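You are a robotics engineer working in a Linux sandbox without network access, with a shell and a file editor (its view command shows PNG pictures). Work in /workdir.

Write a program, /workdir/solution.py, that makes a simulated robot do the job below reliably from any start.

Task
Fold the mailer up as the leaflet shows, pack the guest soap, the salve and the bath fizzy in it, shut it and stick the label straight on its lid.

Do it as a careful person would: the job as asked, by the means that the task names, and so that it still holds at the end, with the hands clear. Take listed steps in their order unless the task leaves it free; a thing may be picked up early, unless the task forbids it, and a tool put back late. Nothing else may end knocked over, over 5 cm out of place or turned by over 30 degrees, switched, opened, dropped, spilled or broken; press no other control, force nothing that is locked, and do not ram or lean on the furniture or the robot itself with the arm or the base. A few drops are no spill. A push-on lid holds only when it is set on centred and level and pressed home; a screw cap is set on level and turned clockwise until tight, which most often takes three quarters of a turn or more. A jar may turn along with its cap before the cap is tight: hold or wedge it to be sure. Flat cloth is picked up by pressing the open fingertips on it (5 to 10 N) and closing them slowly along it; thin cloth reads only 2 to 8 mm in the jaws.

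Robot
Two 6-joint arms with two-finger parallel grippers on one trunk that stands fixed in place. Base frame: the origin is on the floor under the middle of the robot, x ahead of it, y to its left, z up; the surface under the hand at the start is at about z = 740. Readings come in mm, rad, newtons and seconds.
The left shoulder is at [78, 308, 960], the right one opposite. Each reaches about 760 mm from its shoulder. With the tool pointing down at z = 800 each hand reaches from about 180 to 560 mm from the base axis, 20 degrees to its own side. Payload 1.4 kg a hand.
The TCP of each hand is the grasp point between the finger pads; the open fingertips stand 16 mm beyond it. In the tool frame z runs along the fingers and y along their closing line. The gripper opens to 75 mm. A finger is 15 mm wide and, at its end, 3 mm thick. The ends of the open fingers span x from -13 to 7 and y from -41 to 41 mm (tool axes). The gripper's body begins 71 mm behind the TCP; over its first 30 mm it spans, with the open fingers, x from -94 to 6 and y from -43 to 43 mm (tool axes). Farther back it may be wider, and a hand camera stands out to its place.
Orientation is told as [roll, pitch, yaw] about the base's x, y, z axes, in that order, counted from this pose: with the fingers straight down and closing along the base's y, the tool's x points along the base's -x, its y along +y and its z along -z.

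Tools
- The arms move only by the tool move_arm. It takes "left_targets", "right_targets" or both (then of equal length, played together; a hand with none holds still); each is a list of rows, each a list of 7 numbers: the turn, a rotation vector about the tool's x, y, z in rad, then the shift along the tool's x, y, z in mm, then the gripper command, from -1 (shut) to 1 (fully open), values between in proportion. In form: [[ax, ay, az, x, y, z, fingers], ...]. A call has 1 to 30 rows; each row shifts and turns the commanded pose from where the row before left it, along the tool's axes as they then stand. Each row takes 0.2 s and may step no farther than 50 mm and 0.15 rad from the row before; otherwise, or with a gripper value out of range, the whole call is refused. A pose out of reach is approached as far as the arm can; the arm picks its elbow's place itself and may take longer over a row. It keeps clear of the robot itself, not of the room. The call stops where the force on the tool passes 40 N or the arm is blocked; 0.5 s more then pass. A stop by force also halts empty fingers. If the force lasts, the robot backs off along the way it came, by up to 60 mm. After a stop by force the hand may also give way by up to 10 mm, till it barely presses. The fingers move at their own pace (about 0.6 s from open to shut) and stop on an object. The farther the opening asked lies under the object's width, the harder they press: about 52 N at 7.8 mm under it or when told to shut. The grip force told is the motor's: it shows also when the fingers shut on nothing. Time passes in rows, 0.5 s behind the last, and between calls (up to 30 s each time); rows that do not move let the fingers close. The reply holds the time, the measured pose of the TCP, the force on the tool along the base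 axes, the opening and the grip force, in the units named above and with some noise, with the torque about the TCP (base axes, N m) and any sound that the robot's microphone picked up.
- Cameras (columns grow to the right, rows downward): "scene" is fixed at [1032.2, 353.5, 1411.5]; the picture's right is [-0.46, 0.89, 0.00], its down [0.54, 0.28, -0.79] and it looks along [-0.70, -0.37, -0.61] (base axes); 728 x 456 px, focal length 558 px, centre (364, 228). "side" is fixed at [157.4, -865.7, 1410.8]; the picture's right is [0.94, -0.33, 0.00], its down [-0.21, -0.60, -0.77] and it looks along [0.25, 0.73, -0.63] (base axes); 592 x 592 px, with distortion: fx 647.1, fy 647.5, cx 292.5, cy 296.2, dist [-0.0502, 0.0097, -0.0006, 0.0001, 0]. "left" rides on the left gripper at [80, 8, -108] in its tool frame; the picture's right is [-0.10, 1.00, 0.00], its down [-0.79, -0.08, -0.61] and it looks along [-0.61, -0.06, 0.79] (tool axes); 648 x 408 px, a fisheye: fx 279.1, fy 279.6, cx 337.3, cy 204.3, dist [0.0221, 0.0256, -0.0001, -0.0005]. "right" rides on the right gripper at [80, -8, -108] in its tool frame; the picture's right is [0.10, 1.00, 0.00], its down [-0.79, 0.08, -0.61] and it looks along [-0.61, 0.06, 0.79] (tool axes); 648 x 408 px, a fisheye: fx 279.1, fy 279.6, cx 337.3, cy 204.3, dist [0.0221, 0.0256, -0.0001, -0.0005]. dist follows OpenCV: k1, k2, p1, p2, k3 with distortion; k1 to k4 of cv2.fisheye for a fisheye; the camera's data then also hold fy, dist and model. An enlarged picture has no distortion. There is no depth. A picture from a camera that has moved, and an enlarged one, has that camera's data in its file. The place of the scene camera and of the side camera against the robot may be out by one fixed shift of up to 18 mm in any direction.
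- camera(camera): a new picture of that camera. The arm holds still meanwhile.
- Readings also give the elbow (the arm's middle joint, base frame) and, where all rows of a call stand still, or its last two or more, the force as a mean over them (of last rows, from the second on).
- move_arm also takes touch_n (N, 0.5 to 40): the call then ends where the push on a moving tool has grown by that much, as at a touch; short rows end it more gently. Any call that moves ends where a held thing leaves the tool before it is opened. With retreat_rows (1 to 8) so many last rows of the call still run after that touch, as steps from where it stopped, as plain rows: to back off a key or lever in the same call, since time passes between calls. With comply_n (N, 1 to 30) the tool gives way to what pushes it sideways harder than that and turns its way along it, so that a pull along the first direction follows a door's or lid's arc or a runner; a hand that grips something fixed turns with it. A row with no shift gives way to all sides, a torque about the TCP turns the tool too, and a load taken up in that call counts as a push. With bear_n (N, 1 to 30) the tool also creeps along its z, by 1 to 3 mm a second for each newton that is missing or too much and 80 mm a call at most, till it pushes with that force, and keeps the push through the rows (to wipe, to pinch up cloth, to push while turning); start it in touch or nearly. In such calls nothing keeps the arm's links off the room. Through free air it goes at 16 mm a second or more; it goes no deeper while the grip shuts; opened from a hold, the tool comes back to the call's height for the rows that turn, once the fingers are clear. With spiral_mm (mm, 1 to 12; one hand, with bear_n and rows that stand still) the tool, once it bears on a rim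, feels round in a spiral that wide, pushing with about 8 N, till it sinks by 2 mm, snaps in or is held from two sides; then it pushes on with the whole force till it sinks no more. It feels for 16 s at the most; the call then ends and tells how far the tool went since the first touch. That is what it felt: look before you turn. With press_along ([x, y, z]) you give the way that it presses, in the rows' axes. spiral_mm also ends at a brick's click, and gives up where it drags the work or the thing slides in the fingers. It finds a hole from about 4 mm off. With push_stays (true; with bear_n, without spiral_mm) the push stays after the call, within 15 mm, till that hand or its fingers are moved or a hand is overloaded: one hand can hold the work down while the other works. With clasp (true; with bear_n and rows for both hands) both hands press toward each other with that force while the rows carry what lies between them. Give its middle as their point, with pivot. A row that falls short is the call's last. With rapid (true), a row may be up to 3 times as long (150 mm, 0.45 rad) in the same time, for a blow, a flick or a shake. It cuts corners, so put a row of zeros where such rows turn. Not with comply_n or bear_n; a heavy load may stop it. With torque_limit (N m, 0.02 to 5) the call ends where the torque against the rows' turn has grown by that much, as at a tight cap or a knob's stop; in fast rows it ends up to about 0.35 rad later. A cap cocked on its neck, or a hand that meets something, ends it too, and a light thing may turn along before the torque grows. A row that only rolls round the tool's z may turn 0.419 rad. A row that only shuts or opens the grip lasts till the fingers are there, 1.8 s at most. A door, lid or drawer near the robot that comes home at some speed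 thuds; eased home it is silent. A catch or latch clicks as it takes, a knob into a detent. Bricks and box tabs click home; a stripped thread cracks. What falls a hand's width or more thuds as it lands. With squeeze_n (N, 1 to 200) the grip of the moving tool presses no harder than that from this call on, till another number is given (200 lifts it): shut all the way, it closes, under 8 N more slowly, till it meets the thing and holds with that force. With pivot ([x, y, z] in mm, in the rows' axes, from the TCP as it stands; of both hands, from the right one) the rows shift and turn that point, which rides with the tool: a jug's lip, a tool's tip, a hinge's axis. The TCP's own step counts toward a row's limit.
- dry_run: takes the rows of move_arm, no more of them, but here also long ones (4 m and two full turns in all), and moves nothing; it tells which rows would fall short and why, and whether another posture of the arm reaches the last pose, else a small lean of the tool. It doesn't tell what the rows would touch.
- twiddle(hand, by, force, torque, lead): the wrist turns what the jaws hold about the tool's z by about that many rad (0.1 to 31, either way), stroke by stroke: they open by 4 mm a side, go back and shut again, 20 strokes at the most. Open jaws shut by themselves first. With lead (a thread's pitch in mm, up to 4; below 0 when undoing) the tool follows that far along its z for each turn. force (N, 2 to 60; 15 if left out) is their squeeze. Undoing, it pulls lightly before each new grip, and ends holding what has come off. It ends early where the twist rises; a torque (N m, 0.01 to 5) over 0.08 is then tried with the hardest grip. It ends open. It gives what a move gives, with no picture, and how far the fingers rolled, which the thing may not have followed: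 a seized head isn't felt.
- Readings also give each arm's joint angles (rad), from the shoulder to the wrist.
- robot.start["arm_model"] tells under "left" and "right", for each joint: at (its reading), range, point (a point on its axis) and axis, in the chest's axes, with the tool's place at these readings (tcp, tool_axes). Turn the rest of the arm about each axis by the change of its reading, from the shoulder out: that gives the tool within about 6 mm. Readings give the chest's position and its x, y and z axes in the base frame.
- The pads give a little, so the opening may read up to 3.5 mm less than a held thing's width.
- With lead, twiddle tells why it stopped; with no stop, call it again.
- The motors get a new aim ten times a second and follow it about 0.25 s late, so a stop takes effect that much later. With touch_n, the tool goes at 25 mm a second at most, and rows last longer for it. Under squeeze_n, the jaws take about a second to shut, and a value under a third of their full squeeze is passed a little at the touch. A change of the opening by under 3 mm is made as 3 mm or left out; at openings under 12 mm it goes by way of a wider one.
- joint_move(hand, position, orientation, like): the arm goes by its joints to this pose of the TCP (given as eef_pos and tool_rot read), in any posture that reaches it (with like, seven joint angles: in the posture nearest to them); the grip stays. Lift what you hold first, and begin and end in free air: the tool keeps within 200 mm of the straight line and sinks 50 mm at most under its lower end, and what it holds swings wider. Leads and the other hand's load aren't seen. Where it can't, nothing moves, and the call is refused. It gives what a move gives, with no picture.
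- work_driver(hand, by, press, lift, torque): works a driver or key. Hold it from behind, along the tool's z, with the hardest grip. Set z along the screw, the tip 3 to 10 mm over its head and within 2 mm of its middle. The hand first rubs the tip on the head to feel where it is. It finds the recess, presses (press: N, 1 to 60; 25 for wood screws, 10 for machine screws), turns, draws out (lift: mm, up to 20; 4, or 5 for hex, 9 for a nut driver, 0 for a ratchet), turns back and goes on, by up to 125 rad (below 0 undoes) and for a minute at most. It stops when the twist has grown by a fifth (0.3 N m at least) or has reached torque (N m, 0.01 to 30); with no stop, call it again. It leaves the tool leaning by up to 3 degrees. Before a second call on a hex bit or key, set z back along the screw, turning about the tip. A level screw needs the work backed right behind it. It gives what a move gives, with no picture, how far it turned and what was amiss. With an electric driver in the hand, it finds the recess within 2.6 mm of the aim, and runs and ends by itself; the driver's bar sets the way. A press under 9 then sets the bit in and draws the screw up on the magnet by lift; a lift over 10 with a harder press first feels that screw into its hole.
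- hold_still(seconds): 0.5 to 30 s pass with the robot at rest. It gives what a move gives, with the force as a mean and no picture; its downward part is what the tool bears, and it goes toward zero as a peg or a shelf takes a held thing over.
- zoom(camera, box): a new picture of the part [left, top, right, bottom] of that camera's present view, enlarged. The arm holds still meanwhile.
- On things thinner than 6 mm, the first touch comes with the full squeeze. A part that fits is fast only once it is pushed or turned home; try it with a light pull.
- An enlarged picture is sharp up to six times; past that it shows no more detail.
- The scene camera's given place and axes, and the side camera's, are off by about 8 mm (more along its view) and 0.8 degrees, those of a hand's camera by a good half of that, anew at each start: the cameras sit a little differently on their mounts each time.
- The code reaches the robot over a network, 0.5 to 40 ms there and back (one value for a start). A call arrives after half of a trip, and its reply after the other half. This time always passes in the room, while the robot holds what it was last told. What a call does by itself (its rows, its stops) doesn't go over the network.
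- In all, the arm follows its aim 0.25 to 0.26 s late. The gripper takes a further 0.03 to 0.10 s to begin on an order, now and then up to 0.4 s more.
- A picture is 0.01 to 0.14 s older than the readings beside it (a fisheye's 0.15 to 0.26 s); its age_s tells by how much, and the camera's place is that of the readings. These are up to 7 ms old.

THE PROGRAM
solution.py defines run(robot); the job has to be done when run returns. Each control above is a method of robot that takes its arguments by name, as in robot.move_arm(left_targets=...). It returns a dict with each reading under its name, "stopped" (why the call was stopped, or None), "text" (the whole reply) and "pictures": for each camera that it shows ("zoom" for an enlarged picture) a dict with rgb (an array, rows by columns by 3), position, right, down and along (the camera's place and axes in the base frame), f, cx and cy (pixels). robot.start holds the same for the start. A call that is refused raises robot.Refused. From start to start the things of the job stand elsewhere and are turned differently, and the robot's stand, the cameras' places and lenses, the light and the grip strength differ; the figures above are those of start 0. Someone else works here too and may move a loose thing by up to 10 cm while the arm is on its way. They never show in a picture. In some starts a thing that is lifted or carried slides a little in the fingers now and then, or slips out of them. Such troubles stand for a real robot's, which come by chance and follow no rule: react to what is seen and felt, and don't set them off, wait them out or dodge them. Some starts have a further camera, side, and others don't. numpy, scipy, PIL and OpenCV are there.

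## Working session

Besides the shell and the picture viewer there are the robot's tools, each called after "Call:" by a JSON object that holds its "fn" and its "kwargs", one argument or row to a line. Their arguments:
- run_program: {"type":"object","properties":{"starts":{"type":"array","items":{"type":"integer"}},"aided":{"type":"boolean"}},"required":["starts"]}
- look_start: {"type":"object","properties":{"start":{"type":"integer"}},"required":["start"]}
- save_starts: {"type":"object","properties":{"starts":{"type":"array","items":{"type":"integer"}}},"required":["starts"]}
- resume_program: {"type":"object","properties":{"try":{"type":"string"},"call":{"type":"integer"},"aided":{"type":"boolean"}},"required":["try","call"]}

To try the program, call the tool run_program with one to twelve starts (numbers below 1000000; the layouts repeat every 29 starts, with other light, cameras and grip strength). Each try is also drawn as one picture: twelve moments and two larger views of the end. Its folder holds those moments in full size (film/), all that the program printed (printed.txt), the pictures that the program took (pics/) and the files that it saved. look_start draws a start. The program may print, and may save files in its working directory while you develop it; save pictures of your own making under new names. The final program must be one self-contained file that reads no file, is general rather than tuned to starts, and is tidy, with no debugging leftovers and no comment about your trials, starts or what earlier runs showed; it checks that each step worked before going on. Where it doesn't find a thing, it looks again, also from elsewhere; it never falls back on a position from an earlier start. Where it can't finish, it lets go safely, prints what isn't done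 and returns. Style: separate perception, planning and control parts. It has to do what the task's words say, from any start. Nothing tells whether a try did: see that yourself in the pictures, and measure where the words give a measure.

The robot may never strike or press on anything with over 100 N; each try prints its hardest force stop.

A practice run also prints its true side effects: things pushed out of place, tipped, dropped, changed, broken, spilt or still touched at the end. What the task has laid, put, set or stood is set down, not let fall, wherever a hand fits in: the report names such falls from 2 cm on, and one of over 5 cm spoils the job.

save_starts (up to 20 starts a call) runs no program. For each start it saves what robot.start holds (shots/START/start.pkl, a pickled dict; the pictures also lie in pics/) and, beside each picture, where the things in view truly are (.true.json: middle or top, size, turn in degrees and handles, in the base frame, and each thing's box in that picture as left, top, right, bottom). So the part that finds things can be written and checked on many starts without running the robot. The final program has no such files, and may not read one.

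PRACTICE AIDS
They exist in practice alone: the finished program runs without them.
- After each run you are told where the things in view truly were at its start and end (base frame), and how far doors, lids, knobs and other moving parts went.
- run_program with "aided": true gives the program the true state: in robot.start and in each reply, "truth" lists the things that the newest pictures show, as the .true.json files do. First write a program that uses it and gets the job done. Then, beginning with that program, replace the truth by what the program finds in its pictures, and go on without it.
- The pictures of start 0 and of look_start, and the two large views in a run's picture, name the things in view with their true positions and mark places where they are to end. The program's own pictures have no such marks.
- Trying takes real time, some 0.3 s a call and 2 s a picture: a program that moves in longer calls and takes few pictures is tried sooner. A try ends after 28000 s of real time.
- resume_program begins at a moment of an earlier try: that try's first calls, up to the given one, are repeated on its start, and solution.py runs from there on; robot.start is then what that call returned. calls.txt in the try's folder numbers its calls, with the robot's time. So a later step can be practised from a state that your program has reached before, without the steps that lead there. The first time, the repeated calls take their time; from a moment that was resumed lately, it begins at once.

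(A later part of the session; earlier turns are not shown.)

View /workdir/runs/083_start3/p01_fail.png

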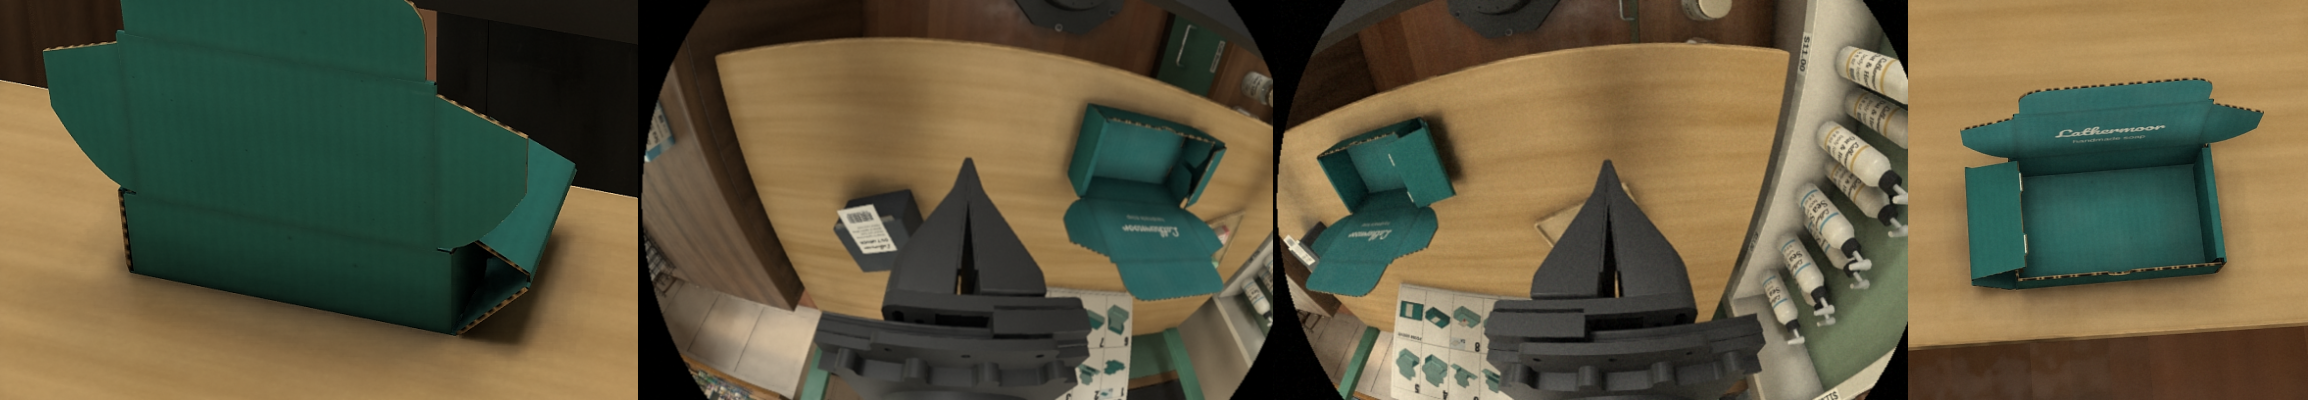

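```bash
cd /workdir && ./lg.sh 083 5 fold_flaps | cut -c1-170; cat tmp/o2.py
```

```text
===== fold_flaps call 409
    plan_place lid 364,-72,-90 (0) -> 375,13,-91 (21) 1.8s
#416 move_box R(96,-23,21) F(-1,1,2) g8.7 
#418 carry R(96,-25,24) F(0,-2,-3) g8.7 | off 2,-2,0 z2 tilt1
#419 carry R(98,-24,22) F(4,-4,2) g8.7 | off 4,-1,0
#420 let_go R(94,-53,108) F(0,1,-3) g29.7 | off 3,0,0
#426   observe move_box None 376,9,-91 moved 4,1,0   
#433 fold_flap L(-32,59,157) F(2,6,9) g2.2 | off -1,0,1
#441 fold_flap R(57,45,125) F(3,-7,2) g0.0 | rf=161 rt=84 | off -1,0,1
#442 held L(-32,60,157) F(-2,-4,4) g2.2 R(57,46,125) F(3,-6,1) g0.0 | off -1,0,1
#443 fold_flap R(150,9,219) F(-1,0,-3) g0.0 | rf=95 | off -1,0,1
#448   observe fold_flap right 377,9,-90 moved 0,1,0 rf=97(95)  
#455 pinch_flap R(86,32,99) F(-3,2,-1) g2.2 | rf=91 | off 0,0,1
#457 fold_flaps L(-61,61,227) F(-1,-4,-4) g40.3 | off 0,0,1
#459 release_flap R(84,-18,120) F(-3,3,-4) g19.9 | off 0,1,1
#467 fold_flap R(33,58,156) F(4,-7,4) g2.2 | lid=-1 
#475 fold_flap L(-56,47,128) F(-3,-7,3) g0.0 | lf=165 | off -1,1,-1
#476 held L(-56,47,129) F(-2,-5,3) g0.0 R(33,57,156) F(3,-4,5) g2.2 | off -1,1,-1
#477 fold_flap L(-149,8,221) F(1,-1,-2) g0.0 | lf=97 | off -1,1,-1
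#482   observe fold_flap left 380,8,-91 moved 0,1,0 lf=95(97)  
#489 pinch_flap L(-88,31,100) F(-3,-3,3) g2.2 | lf=92 
===== fold_tuck call 491
#492 fold_tuck R(34,60,176) F(-4,7,2) g2.2 | off 0,2,0
#494 fold_tuck R(35,50,170) F(0,3,5) g2.2 | tuck=80 | off 2,1,0
#495 held L(-86,31,101) F(-2,-3,2) g2.0 R(36,50,170) F(0,4,2) g2.2 | off 2,1,0
#496 fold_tuck R(62,23,210) F(-2,2,0) g36.1 | tuck=44 | off 0,2,0
===== shut_lid call 497
#503   observe start_lid right 382,8,-91 moved 0,2,0   
#504 start_lid R(36,51,137) F(3,-7,2) g34.7 | lf=90 tuck=140 | off 1,2,2
    held_up 3.6
#506 release_flap L(-83,-20,121) F(2,3,-3) g19.9 | off 1,2,2
#508 start_lid R(37,1,108) F(0,1,4) g35.0 | tuck=146 lid=38 back=91 | off 1,2,2 z1 tilt1
#513   observe start_lid None 383,6,-89 moved 2,1,1 lid=36(38) pitch=-1(1)  
#514 start_lid R(39,56,235) F(0,0,-2) g50.1 | tuck=86 lid=14 back=90 | off 1,19,6
#519   observe shut_lid None 402,5,-84 moved 1,19,5 lid=12(14) tuck=86(86)  
#526 pinch_flap R(83,32,99) F(0,-1,3) g2.0 | rf=100 lid=11 | off 3,12,7 z1 tilt1
#528 release_flap R(80,-18,120) F(-2,4,-4) g19.9 | rf=95 lid=13 | off 4,13,7
#535   observe pinch_flap left 415,2,-78 moved 4,13,6   
#542 pinch_flap L(-84,31,101) F(-2,-1,1) g2.0 | lf=100 lid=10 tuck=84 | off -5,11,-6
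#549   observe start_lid right 426,9,-84 moved -5,12,-6   
#556 start_lid R(37,47,135) F(5,-12,0) g35.3 | lf=95 tuck=137 lid=13 | off 4,4,5 z4 tilt3
    held_up 1.2
#558 release_flap L(-73,-39,121) F(2,1,-2) g19.9 | tuck=130 | off 5,14,10
#560 start_lid R(38,0,107) F(0,3,1) g35.3 | tuck=133 lid=44 back=91 | off 3,10,8
#565   observe start_lid None 436,5,-76 moved 4,10,8 lid=43(44) pitch=-1(0)  
#566 shut_lid R(31,-40,54) F(1,-1,14) g47.9 | lid=91 tuck=89 | off -2,1,-1
#567 held L(-331,-68,221) F(-1,-2,-2) g0.0 R(31,-40,54) F(1,0,14) g47.9 | off -2,1,-1
#568 shut_lid R(31,-45,168) F(-1,4,-2) g47.9 | off -2,1,-1
#573   observe shut_lid None 437,6,-77 moved 0,1,-1 lid=82(91)  
FAILED shut_lid the lid doesn't stay shut
#573 at L(-330,-74,221) F(-1,-3,-3) g0.0 R(33,-46,168) F(0,1,-2) g47.9 
from vw import *
def fmt(v,d=1): return ','.join(f'{x:.{d}f}' for x in v)
def show(f,V):
    ims=[]; edges,W=f.debug
    for v,(px,_),w in zip(f.views,f.project(f.x,edges),W):
        im=np.clip(v.rgb,0,255).astype(np.uint8).copy()
        for p,k in zip(px,w): cv2.circle(im,tuple(np.round(p*16).astype(int)),24,(255,0,0) if k<.5 else (255,255,0),-1,cv2.LINE_AA,4)
        ims.append(im)
    return ims
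if __name__=='__main__':
    O=observations('/workdir/runs/'+sys.argv[1]); sel=[int(a) for a in sys.argv[2:] if a.isdigit()]; ims=[]
    for n in sel or O:
        V=decode(O[n]); B,A=true_state(V); v=V['scene']; _,hand,names=v.obs
        if 'noside' in sys.argv: V.pop('side',0)
        t=time.time(); f=MailerFit(V,v.box,v.angles,names); f.cover(False); b0,a0=f.state(f.x); t1=time.time(); f.sharpen(); b,a=f.state(f.x); D=dict(zip(CREASES,f.doubt[3:]))
        print(n,v.tag[:12],(hand or '-')[0],'ERR',fmt(place_of(inverse(B)@b)),'h',fmt(f.hand_error(hand,v.tips[hand][0])@b[:3,:3],0) if hand else '','t',fmt((a['pitch'],a['roll'],A['pitch']),0),' '.join(f'{abbr(k)}={a[k]:.0f}({A.get(k,-1):.0f})' for k in names),f'{f.silhouette.share(f.body(f.x)):.2f}')
        if sel: ims+=show(f,V)
    if ims: montage(ims,len(V) if len(sel)>1 else 2,480 if len(sel)>1 else 650)
```

View /workdir/runs/083_start5/p01_fail.png

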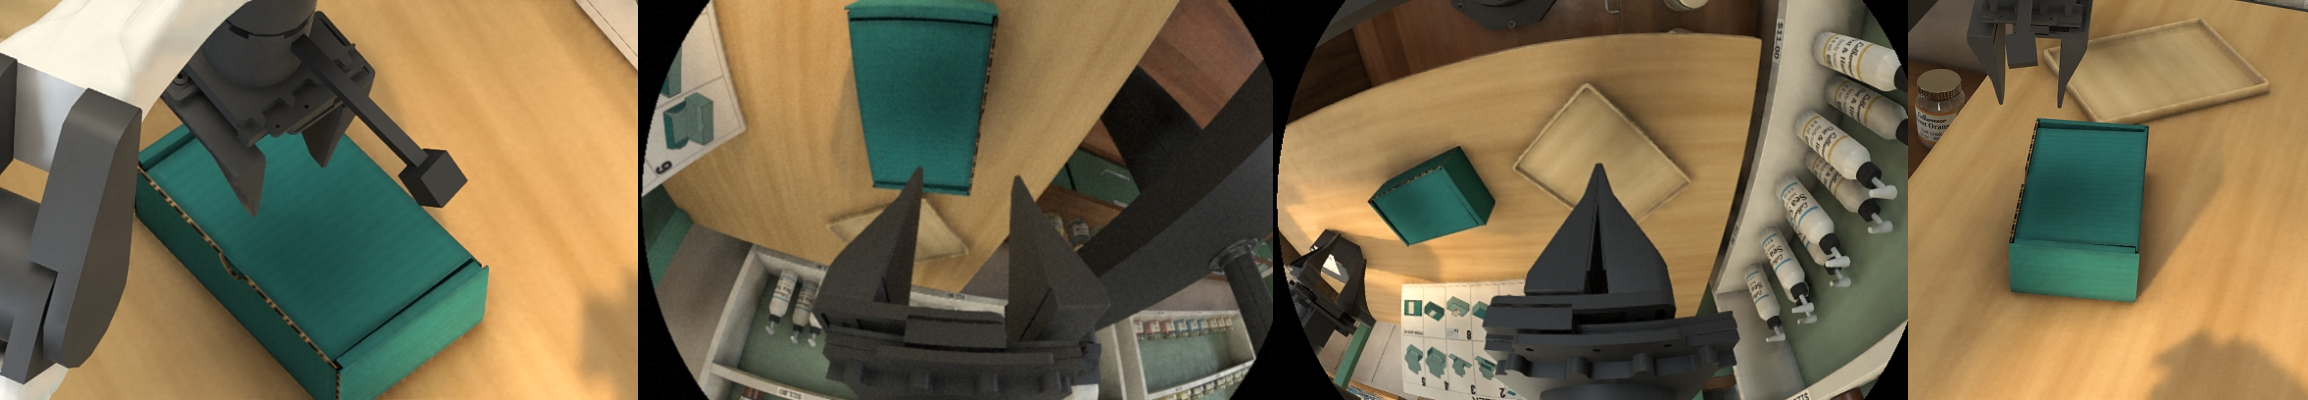

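```bash
cd /workdir && ./py tmp/o2.py 083_start5 569 2>&1 | tail -3; ./py - <<'E' 2>&1 | tail -5
E
python - <<'E'
import sys; sys.path.insert(0,'/workdir')
from vw import *
print(list(observations('/workdir/runs/083_start5'))[-5:])
E
```

```text
    V=decode(O[n]); B,A=true_state(V); v=V['scene']; _,hand,names=v.obs
             ~^^^
KeyError: 569
[536, 544, 550, 560, 568]
```

```bash
cd /workdir && ./py tmp/o2.py 083_start5 568
```

```text
568 shut_lid - ERR 1.5,-0.0,-0.3 h  t 0,0,0 lid=82(91) 0.99
```

View /workdir/tmp/m.png

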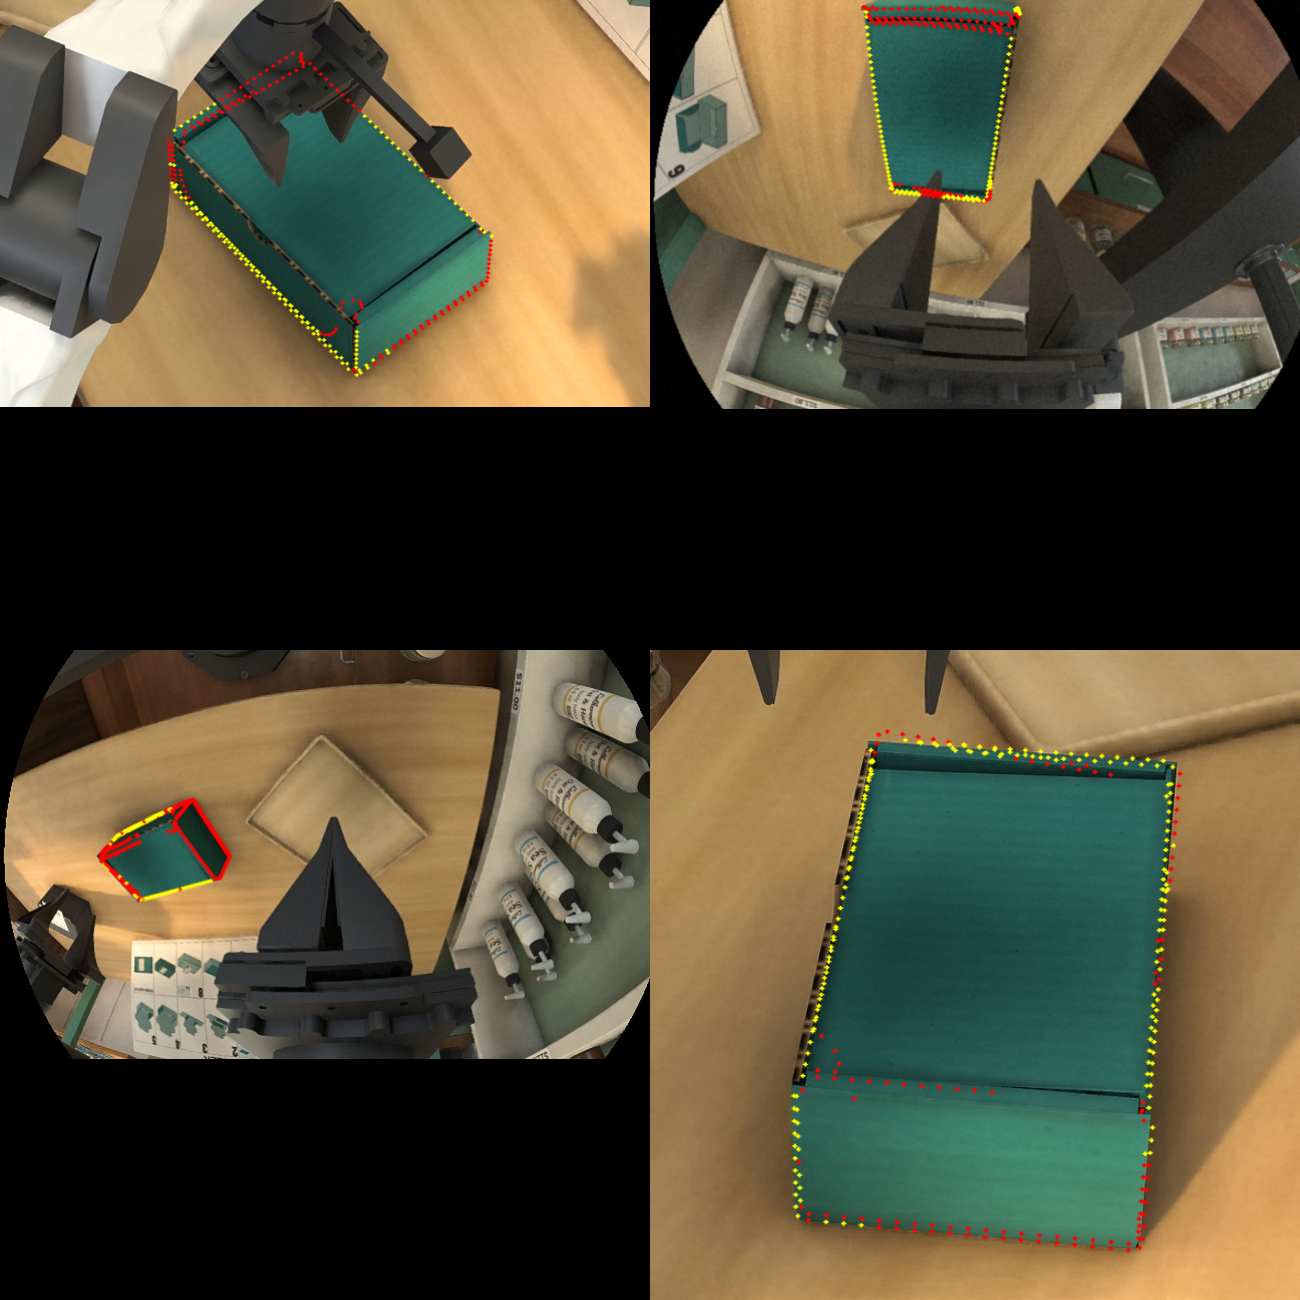

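```bash
cd /workdir
cat > tmp/e.py <<'E'
from rep import *
rep('src/42_room.py','''        if opening is not None:
            ends = min(ends, self.clearance''','''        ends = min(ends, 10 + spare_reach(angles))
        if opening is not None:
            ends = min(ends, self.clearance''')
rep('src/20_arm.py','''def arm_chain(angles):''','''def spare_reach(angles):
    """By how much (mm) the arm could still stretch."""
    return (UPPER_ARM + FOREARM) * (1 - np.cos((angles[2] - FOREARM_BEND) / 2))


def arm_chain(angles):''')
cut('src/45_folds.py','    poses = [moved(np.eye(4), *share * way)','def plan_drag','''    slide = [touch.but(pose=moved(np.eye(4), *share * way) @ touch.pose) for share in np.linspace(0, 1, 5)]
    return [touch.but((0, 0, 70)), touch.but((0, 0, 6)), *slide, slide[-1].but((0, 0, 10)), slide[-1].but((0, 0, 80))]


''')
rep('src/40_plan.py','DRAG_EXCESS = 1.3 ','DRAG_EXCESS = 1.15')
E
python tmp/e.py; grep -n 'def drag' -A8 src/45_folds.py
cat > exp/e50.py <<'E'
def run(robot):
    job=begin(robot); steps(job,'place_blank'); self=job
    goal = plan_place(self.room, self.box, "flat", "walls"); self.observe()
    for k in range(3):
        strokes = plan_drag(self.room, self.box, step_towards(self.room, self.box, goal))
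        say('to',*[fmt(for_hand(h,s)[-3].pose[:3,3]) for h,s in strokes.items()])
        self.travel({hand: self.path(hand, stroke)[0][0] for hand, stroke in strokes.items()})
        self.go_both({hand: stroke[1:3] for hand, stroke in strokes.items()}, 70)
        self.go_both({hand: 6*stroke[2:3]+stroke[3:-2] for hand, stroke in strokes.items()}, 30, bear_n=7)
        if k==0: say(self.rig.readings['text'][-300:])
        for _ in range(4):
            self.rig.wait(); status(self,'w')
            lag={h:(self.path(h,s)[-3][0]-self.rig.tip(h))[:2,3] for h,s in strokes.items()}
            if np.abs(list(lag.values())).max()<2: break
            self.rig.move({h:[(pose((*lag[h],0))@self.rig.aim(h),0.0)] for h in lag},30,bear_n=7)
        self.go_both({hand: stroke[-2:] for hand, stroke in strokes.items()}, 120)
        say('desync',*[fmt((self.rig.read(h)-self.rig.command[h])[:3,3],1) for h in HANDS])
        self.rig.unsure|=set(HANDS)
        self.observe()
E
python build.py exp/e50.py runs/083_start4/ck_place_blank.pkl
```

```text
68:def drag(hand, motion, spot, heading, *lean):
69-    """A fingertip presses on the mailer and takes part in this motion of it over the table."""
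70-    touch = Waypoint(spot, heading, lean).against(DOWN)
71-    way = place_of(motion) * (SIDE[hand], 1, SIDE[hand]) * DRAG_EXCESS
72-    slide = [touch.but(pose=moved(np.eye(4), *share * way) @ touch.pose) for share in np.linspace(0, 1, 5)]
73-    return [touch.but((0, 0, 70)), touch.but((0, 0, 6)), *slide, slide[-1].but((0, 0, 10)), slide[-1].but((0, 0, 80))]
74-
75-
76-def plan_drag(room, box, goal):
resume at call 89
```

Call:
{"fn": "resume_program", "kwargs": {
  "try": "083_start4",
  "call": 89,
  "aided": true
}}

```text
start 4: the program ran to its end; ended at 168 s after 59 calls; force stops 0; side effects: none; picture: runs/084_start4/film.png
truly, at the start (base frame, mm): mailer middle [323.0, -90.0, 741.0], turned -118.0 degrees; guest soap middle [416.0, 209.0, 757.0], turned 154.0 degrees; mailer inside top [326.0, -92.0, 743.0], turned -118.0 degrees; salve middle [478.0, 255.0, 756.0], turned 146.0 degrees; bath fizzy middle [443.0, 328.0, 756.0], turned -29.0 degrees; label middle [447.0, -443.0, 815.0], turned -106.0 degrees; mailer back wall middle [398.0, -130.0, 741.0], turned to -0.0 degrees (shut 90.0, open 0.0); mailer right back ear middle [340.0, -235.0, 741.0], turned to 0.0 degrees (shut 90.0, open 0.0); mailer right outer wall middle [262.0, -202.0, 741.0], turned to -0.0 degrees (shut 90.0, open 0.0); mailer right lid wing middle [422.0, -266.0, 741.0], turned to 0.0 degrees (shut 90.0, open 0.0); mailer lid middle [472.0, -170.0, 741.0], turned to -0.0 degrees (shut 90.0, open 0.0); gift order tray middle [442.0, 257.0, 747.0], turned 151.0 degrees; mailer left inner wall middle [413.0, 79.0, 741.0], turned to 0.0 degrees (shut 90.0, open 0.0); mailer right wall top middle [247.0, -231.0, 741.0], turned to 0.0 degrees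 (shut 90.0, open 0.0); mailer left front ear middle [305.0, 55.0, 741.0], turned to -0.0 degrees (shut 90.0, open 0.0); mailer left wall top middle [398.0, 51.0, 741.0], turned to 0.0 degrees (shut 90.0, open 0.0)
truly, at the end (base frame, mm): mailer middle [325.0, -80.0, 742.0], turned -106.0 degrees; guest soap middle [416.0, 209.0, 757.0], turned 154.0 degrees; mailer inside top [329.0, -81.0, 743.0], turned -106.0 degrees; salve middle [478.0, 255.0, 756.0], turned 146.0 degrees; bath fizzy middle [443.0, 328.0, 756.0], turned -29.0 degrees; label middle [447.0, -443.0, 815.0], turned -106.0 degrees; mailer left outer wall middle [360.0, 43.0, 742.0], turned to 0.0 degrees (shut 90.0, open 0.0); mailer right back ear middle [374.0, -218.0, 742.0], turned to 0.0 degrees (shut 90.0, open 0.0); mailer back wall middle [408.0, -103.0, 742.0], turned to 0.0 degrees (shut 90.0, open 0.0); mailer left wall top middle [368.0, 74.0, 742.0], turned to 0.0 degrees (shut 90.0, open 0.0); mailer right outer wall middle [291.0, -203.0, 742.0], turned to 0.1 degrees (shut 90.0, open 0.0); mailer left back ear middle [439.0, 13.0, 742.0], turned to 0.0 degrees (shut 90.0, open 0.0); mailer left front ear middle [276.0, 58.0, 742.0], turned to 0.0 degrees (shut 90.0, open 0.0); mailer right wall top middle [282.0, -234.0, 742.0], turned to 0.0 degrees (shut 90.0, open 0.0); mailer left inner wall middle [377.0, 104.0, 742.0], turned to -0.0 degrees (shut 90.0, open 0.0); mailer front wall middle [243.0, -57.0, 742.0], turned to 0.1 degrees (shut 90.0, open 0.0)
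truly, parts that move: mailer back wall turns from 90 (shut) to 0 (open) degrees: -0 at the start, -0 to -0 on the way, 0 at the end; mailer right back ear turns from 90 (shut) to 0 (open) degrees: 0 at the start, 0 to 0 on the way, 0 at the end; mailer right outer wall turns from 90 (shut) to 0 (open) degrees: -0 at the start, -0 to 0.2 on the way, 0.1 at the end; mailer right lid wing turns from 90 (shut) to 0 (open) degrees: 0 at the start, 0 to 0 on the way, 0 at the end; mailer lid turns from 90 (shut) to 0 (open) degrees: -0 at the start, -0 to -0 on the way, -0 at the end; mailer left inner wall turns from 90 (shut) to 0 (open) degrees: 0 at the start, 0 to 0 on the way, -0 at the end; mailer right wall top turns from 90 (shut) to 0 (open) degrees: 0 at the start, 0 to 0 on the way, 0 at the end; mailer left front ear turns from 90 (shut) to 0 (open) degrees: -0 at the start, -0 to -0 on the way, 0 at the end
```

```bash
cd /workdir && ./lg.sh 084 4
```

```text
FINISHED
    plan_place flat 324,-84,-118 (-79) -> 332,-74,-91 (28) 1.6s
to -86,-17,4 37,56,4
#96  L(-69,21,7) F(-1,-1,2) g0.0 R(72,20,4) F(0,0,2) g0.0 
#97  L(-75,14,0) F(1,5,10) g0.0 R(60,34,3) F(7,-5,9) g0.0 
 1.854, 0.766, 1.559, 0.86]
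right_elbow: [239.1, -227.1, 1159.1]
left joints allow a turn about the tool's z of: [1.222, -0.698]
right joints allow a turn about the tool's z of: [1.047, -1.047]
chest position: [-0.3, -0.0, 960.1]
chest axes: [[1.0, 0.0, 0.0002], [0.0, 1.0, 0.0], [-0.0002, 0.0, 1.0]]
#98 w L(-75,14,0) F(0,5,8) g0.0 R(60,34,2) F(8,-6,9) g0.0 
#100 w L(-84,-3,0) F(0,5,10) g0.0 R(36,55,2) F(3,-3,10) g0.0 | off -8,-2,7
#102 w L(-86,-12,0) F(0,6,9) g0.0 R(35,57,1) F(4,-3,11) g0.0 | off -8,-2,7
#104 w L(-86,-15,-1) F(2,9,9) g0.0 R(36,57,1) F(-2,1,11) g0.0 | off -8,-2,7
#105  L(-86,-17,62) F(0,1,-2) g0.0 R(39,55,68) F(-2,2,-4) g0.0 | off -8,-2,7
desync 0.2,-0.9,-22.2 -2.6,-1.0,-16.2
#110   observe  None 326,-76,-111 moved -8,-2,7    1.0s
to -78,-4,4 54,51,4
#114  L(-72,20,6) F(1,0,2) g0.0 R(73,20,3) F(2,-2,4) g0.0 
#115  L(-74,14,1) F(0,6,9) g0.0 R(71,29,2) F(5,-6,7) g0.0 
#116 w L(-74,14,1) F(-1,5,10) g0.0 R(71,29,2) F(5,-6,7) g0.0 
#118 w L(-75,13,1) F(-1,8,9) g0.0 R(60,45,2) F(7,-7,9) g0.0 
#120 w L(-77,1,1) F(-1,5,11) g0.0 R(52,53,2) F(2,-3,10) g0.0 | off -2,-1,3
#122 w L(-77,0,1) F(-1,8,8) g0.0 R(52,53,2) F(-2,1,12) g0.0 | off -2,-1,4
#124  L(-80,-3,68) F(3,6,-2) g0.0 R(54,46,67) F(0,1,-3) g0.0 | off -1,-2,3
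desync 1.6,0.5,-15.7 -4.6,2.1,-17.1
#129   observe  None 325,-74,-107 moved -1,-1,4   
to -77,3,4 60,49,4
#133  L(-74,19,6) F(-1,0,2) g0.0 R(73,21,4) F(-2,1,0) g0.0 | off 0,0,-1
#134  L(-75,15,1) F(-2,5,12) g0.0 R(73,27,2) F(5,-7,7) g0.0 | off 0,0,-1
#135 w L(-75,15,1) F(0,4,12) g0.0 R(72,27,2) F(6,-7,7) g0.0 | off 0,0,-1
#137 w L(-75,13,1) F(-2,6,9) g0.0 R(65,41,2) F(6,-8,9) g0.0 
#139 w L(-76,7,1) F(-2,4,9) g0.0 R(59,50,2) F(3,-3,10) g0.0 | off 0,1,1
#141 w L(-76,7,1) F(0,6,9) g0.0 R(59,50,1) F(-2,2,12) g0.0 | off 0,1,1
#143  L(-79,2,68) F(1,-1,-3) g0.0 R(60,51,66) F(-1,1,-3) g0.0 | off 0,1,1
desync -0.2,2.1,-16.0 1.7,-1.1,-17.9
#148   observe  None 326,-74,-105 moved 0,1,2   
```

```bash
cd /workdir
cat > tmp/e.py <<'E'
from rep import *
cut('src/45_folds.py','    slide = [touch.but(pose=moved(np.eye(4), *share * way)','def bracing_flap','''    poses = [moved(np.eye(4), *share * way) @ touch.pose for share in np.linspace(0, 1, 5)]
    pull = 7 * (DOWN + 0.5 * unit(poses[-1][:3, 3] - poses[0][:3, 3]))
    end = touch.but(pose=poses[-1])
    return ([touch.but((0, 0, 70)), touch.but((0, 0, 6)), touch.but(force=7 * DOWN)]
            + [touch.but(pose=p, force=pull) for p in poses] + [end.but((0, 0, 6)), end.but((0, 0, 80))])


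def plan_drag(room, box, goal):
    """For each hand, its stroke in a drag by both; the farther apart they press, the better the blank turns."""
    def options(hand, spot):
        for heading, *lean in itertools.product(range(-120, 1, 30), (-12, 0, 12, 25), (-25, -10, 8, 24)):
            stroke = drag(hand, inverse(box) @ goal, (*spot, CARD), heading, *lean)
            tips = [box @ step.pose for step in for_hand(hand, stroke[:2] + stroke[-2:])]
            space = min(25, *(room.margin(hand, tip, 0.0) for tip in tips))
            yield (space - np.hypot(*lean) / 10 + spot[0] / 12, stroke,
                   [arm_balls(hand, joint_angles(hand, tip), 0.0) for tip in tips[1:3]])

    def best(hand):
        return [option for spot in ((195, 0), (140, 0), (120, 85), (72, 20), (72, 170))
                for option in sorted(options(hand, spot), key=lambda option: -option[0])[:8]]

    left, right = max(itertools.product(*map(best, HANDS)),
                      key=lambda pair: pair[0][0] + pair[1][0] + min(35, *map(gap_between, pair[0][2], pair[1][2])))
    return {"left": left[1], "right": right[1]}


''')
rep('src/55_worker.py','''    def better_place(self''','''    def drag(self, strokes):
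        """Both hands slide the mailer over the table, and make up for what their soft joints lag behind."""
        self.travel({hand: self.path(hand, stroke)[0][0] for hand, stroke in strokes.items()})
        self.go_both({hand: stroke[1:2] for hand, stroke in strokes.items()}, 100)
        self.go_both({hand: stroke[2:-2] for hand, stroke in strokes.items()}, 30)
        ends = {hand: self.box @ for_hand(hand, stroke)[-3].pose for hand, stroke in strokes.items()}
        for _ in range(2):
            self.rig.wait()
            self.rig.move({hand: [(pose((*(end - self.rig.tip(hand))[:2, 3], 0)) @ self.rig.aim(hand), 0.0)]
                           for hand, end in ends.items()}, 30)
        self.go_both({hand: stroke[-2:] for hand, stroke in strokes.items()}, 120)

    def better_place(self''')
cut('src/60_job.py','        for attempt in attempts("the flat mailer can','        self.rest()\n\n    def take_flap','''        for attempt in range(9):
            turn = abs(place_of(inverse(goal) @ self.box)[2])
            if room_for(self.room, "flat", self.box).min() > wanted - 1.5 * attempt and turn < 5 + attempt:
                break
            self.drag(plan_drag(self.room, self.box, step_towards(self.room, self.box, goal)))
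            self.observe()
        require(room_for(self.room, "flat", self.box).min() > 0, "the flat mailer can't be brought within reach")
''')
# packing: only pitches that reach
rep('src/46_goods.py','''BERTHS = ((0, (33, 33)), (54, (0, 20)), (-53, (15, 28))) ''','''BERTHS = ((0, (33, 33)), (54, (0, 20)), (-53, (16, 28))) ''','''def setting_down(x, pitch):''','''def reachable_pitches(room, hand, box, x, pitches):
    """That part of a berth's range of pitches which leaves the arm most room."""
    choices = np.linspace(*pitches, 7)
    space = np.array([min(20, *(room.margin(hand, box @ step.pose) for step in
                                for_hand(hand, [setting_down(x, pitch).but((0, 0, up)) for up in (0, 80)])))
                      for pitch in choices])
    return choices[space > space.max() - 2][[0, -1]]


def setting_down(x, pitch):''')
rep('src/60_job.py','''            pitch = self.pick(name, pitches)
''','''            pitch = self.pick(name, reachable_pitches(self.room, "left", self.box, x, pitches))
''')
E
python tmp/e.py; cat tmp/pl3.py; cat > tmp/q2.py <<'E'
from vw import *
for s in range(20):
    r=true_room(s); box=L[s]['box']; goal=plan_place(r,box,'flat','walls'); out=[]; t=time.time()
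    for k in range(6):
        if separation(box,goal)[0]<3 and separation(box,goal)[1]<.03: break
        nx=step_towards(r,box,goal); S=plan_drag(r,box,nx)
        m=[min(r.margin(h,box@st.pose,0.0) for st in for_hand(h,S[h][:2]+S[h][-2:])) for h in HANDS]
        out.append(' '.join(f'{S[h][1].pose[0,3]:.0f},{S[h][1].pose[1,3]:.0f}({x:.0f})' for h,x in zip(HANDS,m))); box=nx
    print(s,place_of(L[s]['box']).round(),place_of(goal).round(),round(room_for(r,'flat',goal).min()),' | '.join(out),f'{(time.time()-t)/max(k,1):.1f}s')
E
./py tmp/q2.py
```

```text
from vw import *
if 'l2' not in L[0]:
    for s in L: L[s]['l2']=1; L[s]['leaflet']=on_table(*{0:(640,-225,-88),2:(675,-275,-88),7:(750,-165,-96),9:(645,-120,-78),17:(580,-165,-92),18:(780,15,-84)}.get(s,(true_room(s).table_edge+480,-100,-90)))
    pickle.dump(L,open('tmp/layouts.pkl','wb'))
names=list(STAGES)
for s in [int(a) for a in sys.argv[1:]] or L:
    r=true_room(s); B=L[s]['box']; t=time.time(); out=f'{s:2d} e{r.table_edge:3.0f} l{L[s]["leaflet"][0,3]:.0f}'
    for i,n in enumerate(names):
        B=plan_place(r,B,n,*names[i+1:i+2+(n=="ears")]); m=room_for(r,n,B); out+=' |%4.0f%5.0f%5.0f:%3.0f#%-2d'%(*place_of(B),m.min(),m.argmin())
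    print(out,round(time.time()-t))
0 [ 312. -195.  -70.] [ 335. -114.  -91.] 26 195,0(37) 195,0(47) | 195,0(43) 195,0(47) 1.9s
1 [418. -62. -76.] [372. -75. -98.] 25 195,0(39) 195,0(30) 1.9s
2 [ 387. -167.  -59.] [ 314. -152.  -99.] 18 195,0(29) 195,0(26) | 195,0(34) 195,0(37) 2.0s
3 [ 417.  -44. -102.] [371. -74. -98.] 25 195,0(26) 195,0(47) 1.8s
4 [ 323.  -90. -118.] [332. -76. -91.] 26 195,0(27) 195,0(32) 2.1s
5 [ 437.  -54. -107.] [342. -62. -92.] 26 195,0(57) 195,0(47) | 195,0(37) 195,0(47) 1.9s
6 [ 226.  -90. -100.] [195. -35. -65.] 18 120,85(35) 195,0(33) | 120,85(28) 195,0(26) 2.1s
7 [421. -43. -95.] [371. -74. -98.] 25 195,0(36) 195,0(47) 1.8s
8 [ 267. -109.  -61.] [229.  22. -72.] 24 140,0(31) 195,0(44) | 140,0(28) 195,0(47) 2.1s
9 [ 259.  -78. -107.] [321. -61. -89.] 26 195,0(47) 195,0(26) | 195,0(47) 195,0(44) 2.0s
10 [268. -75. -61.] [241.   3. -76.] 19 195,0(21) 195,0(36) | 195,0(30) 195,0(36) 2.2s
11 [ 260. -120.  -80.] [ 292. -109.  -89.] 20 195,0(28) 195,0(39) 2.1s
12 [384.  -6. -85.] [359. -42. -95.] 23 195,0(47) 195,0(39) 2.0s
13 [ 273.  -21. -124.] [ 277. -119.  -90.] 14 195,0(47) 140,0(28) | 195,0(44) 195,0(32) 2.1s
14 [ 417. -109. -101.] [342. -75. -92.] 26 195,0(56) 195,0(47) | 195,0(34) 195,0(47) 1.9s
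15 [ 287. -198.  -57.] [ 283. -106.  -88.] 18 195,0(26) 195,0(39) | 195,0(25) 195,0(47) 2.1s
16 [432. -14. -86.] [347. -47. -92.] 26 195,0(35) 195,0(36) | 195,0(47) 195,0(47) 2.0s
17 [ 214. -201. -112.] [ 291. -143.  -96.] 14 195,0(47) 120,85(40) | 195,0(47) 195,0(34) 2.0s
18 [ 493.  -88. -122.] [360. -59. -95.] 25 195,0(31) 195,0(50) | 195,0(58) 195,0(43) | 195,0(45) 195,0(47) 1.8s
19 [ 291.  -41. -114.] [297. -99. -88.] 23 195,0(38) 195,0(28) | 195,0(47) 195,0(34) 2.1s
```

```bash
cd /workdir && cat src/32_things.py && sed -n 1,222p src/30_view.py | grep -n 'def \|^class \|^[A-Z_]* =' && sed -n '/^class Silhouette/,/^def [a-z_]*(.*):$/p' src/30_view.py
```

```text
def rim(corners, z, step=12.0):
    """Points along a level polygon, so close that a fisheye doesn't bend the lines between them."""
    corners = np.asarray(corners, float)
    points = np.vstack([np.linspace(a, b, 1 + int(np.linalg.norm(b - a) / step), endpoint=False)
                        for a, b in zip(corners, np.roll(corners, -1, 0))])
    return np.c_[points, np.full(len(points), z)]


def rectangle(x, y):
    return [(x, y), (-x, y), (-x, -y), (x, -y)]


class Silhouette:
    """Tells how well a body, given as rims, covers what has its colours in some pictures."""

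    def __init__(self, views, colours):
        self.views = [(view, view.evidence(*colours)) for view in views]

    def covered(self, rims):
        points, ends = np.vstack(rims), np.cumsum([len(points) for points in rims])[:-1]
        for view, evidence in self.views:
            mask = np.zeros(evidence.shape, np.uint8)
            for pixels in np.split(np.round(16 * view.pixels(points)).astype(np.int32), ends):
                cv2.fillPoly(mask, [pixels], 1, shift=4)
            yield evidence[mask.view(bool)]

    def score(self, rims):
        return sum(values.sum() for values in self.covered(rims))

    def share(self, rims):
        """How much of what the body covers, but for what hides it, has its colours."""
        values = np.concatenate(list(self.covered(rims)))
        return (values > 0).sum() / max(np.count_nonzero(values), len(values) / 3, 100)


def climb(merit, start, steps, halvings=4):
    """The top of a function, found by steps along each axis that get ever shorter."""
    best, top = np.array(start, float), merit(np.array(start, float))
    for scale in 0.5 ** np.arange(halvings + 1):
        origin = None
        while origin is not best:
            origin = best
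            for step in [*np.diag(steps), *-np.diag(steps), None]:
                trial = 2 * best - origin if step is None else best + scale * step
                value = merit(trial)
                if value > top:
                    best, top = trial, value
    return best


def moved(frame, x, y, turn, rise=0.0, tilt=0.0):
    return frame @ pose((x, y, rise), rotation(np.radians([tilt, 0, turn])))


DISC = arc(0, 0, 24, 0, 345, 24)
LABEL = [rim(rectangle(30, 45), 0)]
# For each thing: its colours and those round it, its rims, and the steps by which it may be `moved`.
LOOKS = {"guest soap": (("pink white grey", "wood"), [rim(rectangle(35, 24), z) for z in range(0, 25, 3)], (8, 8, 8)),
         "salve": (("white grey", "wood"), [rim(DISC, 22)], (8, 8, 0)),
         "bath fizzy": (("green", "wood"), [rim(DISC, z) for z in range(1, 23, 3)], (8, 8, 0)),
         "label": (("white", "wood grey black"), LABEL, (8, 8, 8)),
         "held label": (("white grey", "wood teal"), LABEL, (6, 6, 6, 6, 6)),
         "stuck label": (("white grey", "wood teal"), LABEL, (8, 8, 8))}


def fit_thing(views, name, guess, turns=(0,)):
    """A good's or the label's frame, from its outline near a guess; None if it doesn't show there."""
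    colours, rims, steps = LOOKS[name]
    silhouette = Silhouette(views, colours)

    def body(change):
        return [apply(moved(guess, *change), points) for points in rims]

    def merit(change):
        return silhouette.score(body(change))

    best = max((climb(merit, turn * np.eye(len(steps))[2], steps) for turn in turns), key=merit)
    return moved(guess, *best) if silhouette.share(body(best)) > 0.7 else None


def find_goods(views):
    """The frames of those goods that the pictures show on the tray's side of the table."""
    goods = {}
    for name, colour, radius in (("bath fizzy", "green", 22), ("guest soap", "pink", 40), ("salve", "white", 20)):
        def allowed(x, y):
            spans = [np.hypot(x - frame[0, 3], y - frame[1, 3]) for frame in goods.values()]
            return np.all([y > 0, y < 520, x > 130, x < 780, *((span > 40) & (span < 260) for span in spans)], 0)

        guess, _ = find_shape(views, (colour, "wood"), lambda points: np.linalg.norm(points, axis=-1) - radius,
                              TRAY_FLOOR + 20, allowed=allowed)
        frame = fit_thing(views, name, guess @ pose((0, 0, TRAY_FLOOR)), (0, 45, 90, 135) if name == "guest soap" else (0,))
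        if frame is not None:
            goods[name] = frame
    return goods


def find_label(views):
    guess, _ = find_shape(views, ("white", "grey black"), lambda points: box_distance(points, 0, (30, 45)),
                          LABEL_HEIGHT, range(-150, -29, 10), lambda x, y: (y < -200) & (y > -650) & (x > 200) & (x < 730))
    frame = fit_thing(views, "label", guess @ pose((0, 0, LABEL_HEIGHT)))
    return {} if frame is None else {"label": frame}


def find_leaflet(views, blank):
    """The frame at the foot of the white board that stands behind the blank."""
    far = apply(blank, PANELS["tuck"].samples)[:, 0].max()
    return find_shape(views, ("white grey", "wood"), lambda points: box_distance(points, (0, 15), (205, 15)),
                      yaws=range(-110, -69, 2), allowed=lambda x, y: (x > far - 20) & (np.abs(y - blank[1, 3]) < 250))[0]


5:WOOD = np.array([175, 140, 89], np.float32)
7:PALETTE = (("wood", (22, -45)), ("wood", (15, -31)), ("wood", (42, -48)), ("teal", (-55, -9)),
11:class View:
14:    def __init__(self, picture):
24:    def fisheye_gain(self, angle):
27:    def pixels(self, points):
42:    def local_rays(self, pixels):
54:    def on_level(self, pixels, z):
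59:    def shows(self, pixels, border=3):
66:    def colours(self):
76:    def evidence(self, inside, outside):
81:def sample(image, pixels):
87:def is_teal(rgb):
92:def is_wood(rgb):
97:def white_balance(view):
104:class Outline:
109:    def __init__(self):
118:    def distance(self, points):
124:OUTLINE = Outline()
127:def table_grid(step, z=TABLE_Z):
132:def find_shape(views, colours, distance, height=0.0, yaws=(0,), allowed=lambda x, y: True):
155:def find_blank(views):
159:def same_blank(first, second):
165:def fingertip_ray(views, mount):
175:def teal_borders(view, width=9):
197:def locate_camera(view, blank):
205:    def moved(x):
208:    def misfit(x, stiffness):
```

```bash
cd /workdir && cat > tmp/e.py <<'E'
from rep import *
cut('src/60_job.py','    def roll_side(self, hand):','    def move_box','''    def roll_side(self, hand, stroke):
        self.do(hand, stroke)
        for step in squeeze_wing():
            self.go(hand, [step], 20)
        self.go(hand, [step.but(opening=3)])
        require(self.holds(hand, DOUBLE_WALL, 3), f"the {hand} inner wall doesn't roll in")
        self.angles |= {f"{hand} {part}": 90 for part in ("outer", "top", "inner", "front ear", "back ear")}

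    def seat_side(self, hand):
        """The fingers slide down the double wall and let it go; returns whether its tabs then keep it up."""
        for newtons in (0, 8, 16, 24):
            self.go(hand, [holding_side(newtons)], 20, squeeze_n=12)
        self.let_go(hand)
        self.approach(hand, pressing_side(0)[0])
        folded = dict(self.angles)
        self.angles |= {f"{hand} outer": 51, f"{hand} top": 45, f"{hand} inner": 64}
        self.observe(None, f"{hand} outer")
        if self.angles[f"{hand} outer"] < 68:
            return False
        self.angles = folded
        return True

    def latch_side(self, hand):
        self.do(hand, pressing_side(0)[:2])
        self.go(hand, pressing_side(33)[2:], 20)
        self.rig.wait(3)
        self.withdraw(hand, (0, 0, 5), (0, 0, 40))

    def lock_side(self, hand):
        for _ in attempts(f"the {hand} wall's tabs don't stay in their slots"):
            if self.seat_side(hand):
                break
            self.roll_side(hand, roll_wing_again())
        self.latch_side(hand)

    def hold_side(self, hand):
        self.do(hand, take_side())
        require(self.holds(hand, DOUBLE_WALL, 3), f"the box's {hand} side was missed")

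    def fold_right_side(self):
        self.carry("left", self.better_place("right side", "left side"))
        self.raise_side("right")
        self.roll_side("right", roll_wing())
        self.let_go("left")

    def fold_left_side(self):
        self.carry("right", self.better_place("left side", "packing"))
        self.raise_side("left")
        self.roll_side("left", roll_wing())

    def lock_sides(self):
        self.lock_side("left")
        self.hold_side("left")
        self.lock_side("right")
        self.let_go("left", 30)
        for attempt in attempts("the side walls' tabs don't click home", 5):
            self.rest()
            if self.rig.clicks >= len(SLOTS):
                break
            self.latch_side(HANDS[attempt % 2])

''')
rep('src/60_job.py','''            self.do("right", take_side())
            require(self.holds("right", DOUBLE_WALL, 3), "the box's side was missed")
''','''            self.hold_side("right")
''','Job.fold_right_side, Job.fold_left_side),','Job.fold_right_side, Job.fold_left_side,\n                           Job.lock_sides),',
'''        self.do(hand, square_flap(angle))''','''        self.do(hand, with_lid(self.angles.get("lid", 0), square_flap(angle)))''',
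'''        roll, swing = roll_tuck(), lower_lid()[:3]''','''        roll, swing = with_lid(self.angles.get("lid", 0), roll_tuck()), lower_lid()[:3]''',
'''self.angles["lid"] < 36:
            self.go("right", (roll + swing)[::-1])
''','''self.angles["lid"] < 30:
            self.go("right", swing[::-1])
            self.let_go("right", 70, 60)
''','self.angles["lid"] > 86','self.angles["lid"] > 74')
rep('src/45_folds.py','''def squeeze_wing():''','''def roll_wing_again():
    """The outer finger stands up a wing that has sprung open, and the roll goes on from there."""
    rest = roll_wing()[5:]
    return [rest[0].but((42, 0, 60)), rest[0].but((42, 0, 6)), *rest]


def squeeze_wing():''','''def square_flap(angle):''','''def with_lid(angle, stroke):
    """A stroke that is laid out for the upright lid, for one that is lowered by this angle."""
    return placed(turn_about((0, 56.5, 59.3), RIGHTWARD, angle), stroke)


def square_flap(angle):''','''    roof = roll_tuck()[-1]
    swing = [roof.but(pose=turn_about((0, 56.5, 59.3), RIGHTWARD, angle) @ roof.pose, force=3 * DOWN)
             for angle in (12, 28, 42)]
''','''    swing = [with_lid(angle, roll_tuck())[-1].but(force=3 * DOWN) for angle in (12, 28, 42)]
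''')
E
python tmp/e.py; cat > tmp/q3.py <<'E'
from vw import *
for run,after in (('083_start3',303),('083_start5',331),('083_start3',319),('083_start5',347),('083_start0',0)):
    O=observations('/workdir/runs/'+run)
    for n in [n for n in O if O[n][0]['tag']=='latch_side' and n>=after-1][:1 if after else 2]:
      for noside in (0,1):
        V=decode(O[n]); v=V['scene']; hand=v.obs[1]; B,A=true_state(V)
        if noside: V.pop('side',0)
        f=MailerFit(V,v.box,v.angles|{f"{hand} outer": 51, f"{hand} top": 45, f"{hand} inner": 64},[f'{hand} outer']); f.cover(False); f.sharpen(); b,a=f.state(f.x)
        print(run,n,hand,round(a[f'{hand} outer']),A.get(f'{hand} outer'),place_of(inverse(B)@b),f.fits())
E
./py tmp/q3.py
```

```text
083_start3 303 left 51 51.3 [-0.2 -0.5 -1.1] True
083_start3 303 left 50 51.3 [ 0.2  0.  -0.7] True
083_start5 331 left 90 89.8 [-1.  -0.7 -0.1] True
083_start5 331 left 93 89.8 [-0.9 -0.9 -0.1] True
083_start3 319 right 90 89.6 [-0.7  0.1 -0.3] True
083_start3 319 right 92 89.6 [-1.5 -0.7 -0.4] True
083_start5 347 right 68 89.7 [ 0.  -0.4 -0.4] True
083_start5 347 right 68 89.7 [ 0.3 -0.2 -0.4] True
083_start0 298 left 89 89.8 [-0.4 -0.6 -0.3] True
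083_start0 298 left 100 89.8 [ 0.6 -6.2  0.1] True
083_start0 314 right 73 89.6 [-0.3 -1.7  0.1] True
083_start0 314 right 74 89.6 [ 2.  -2.4  0.6] True
```

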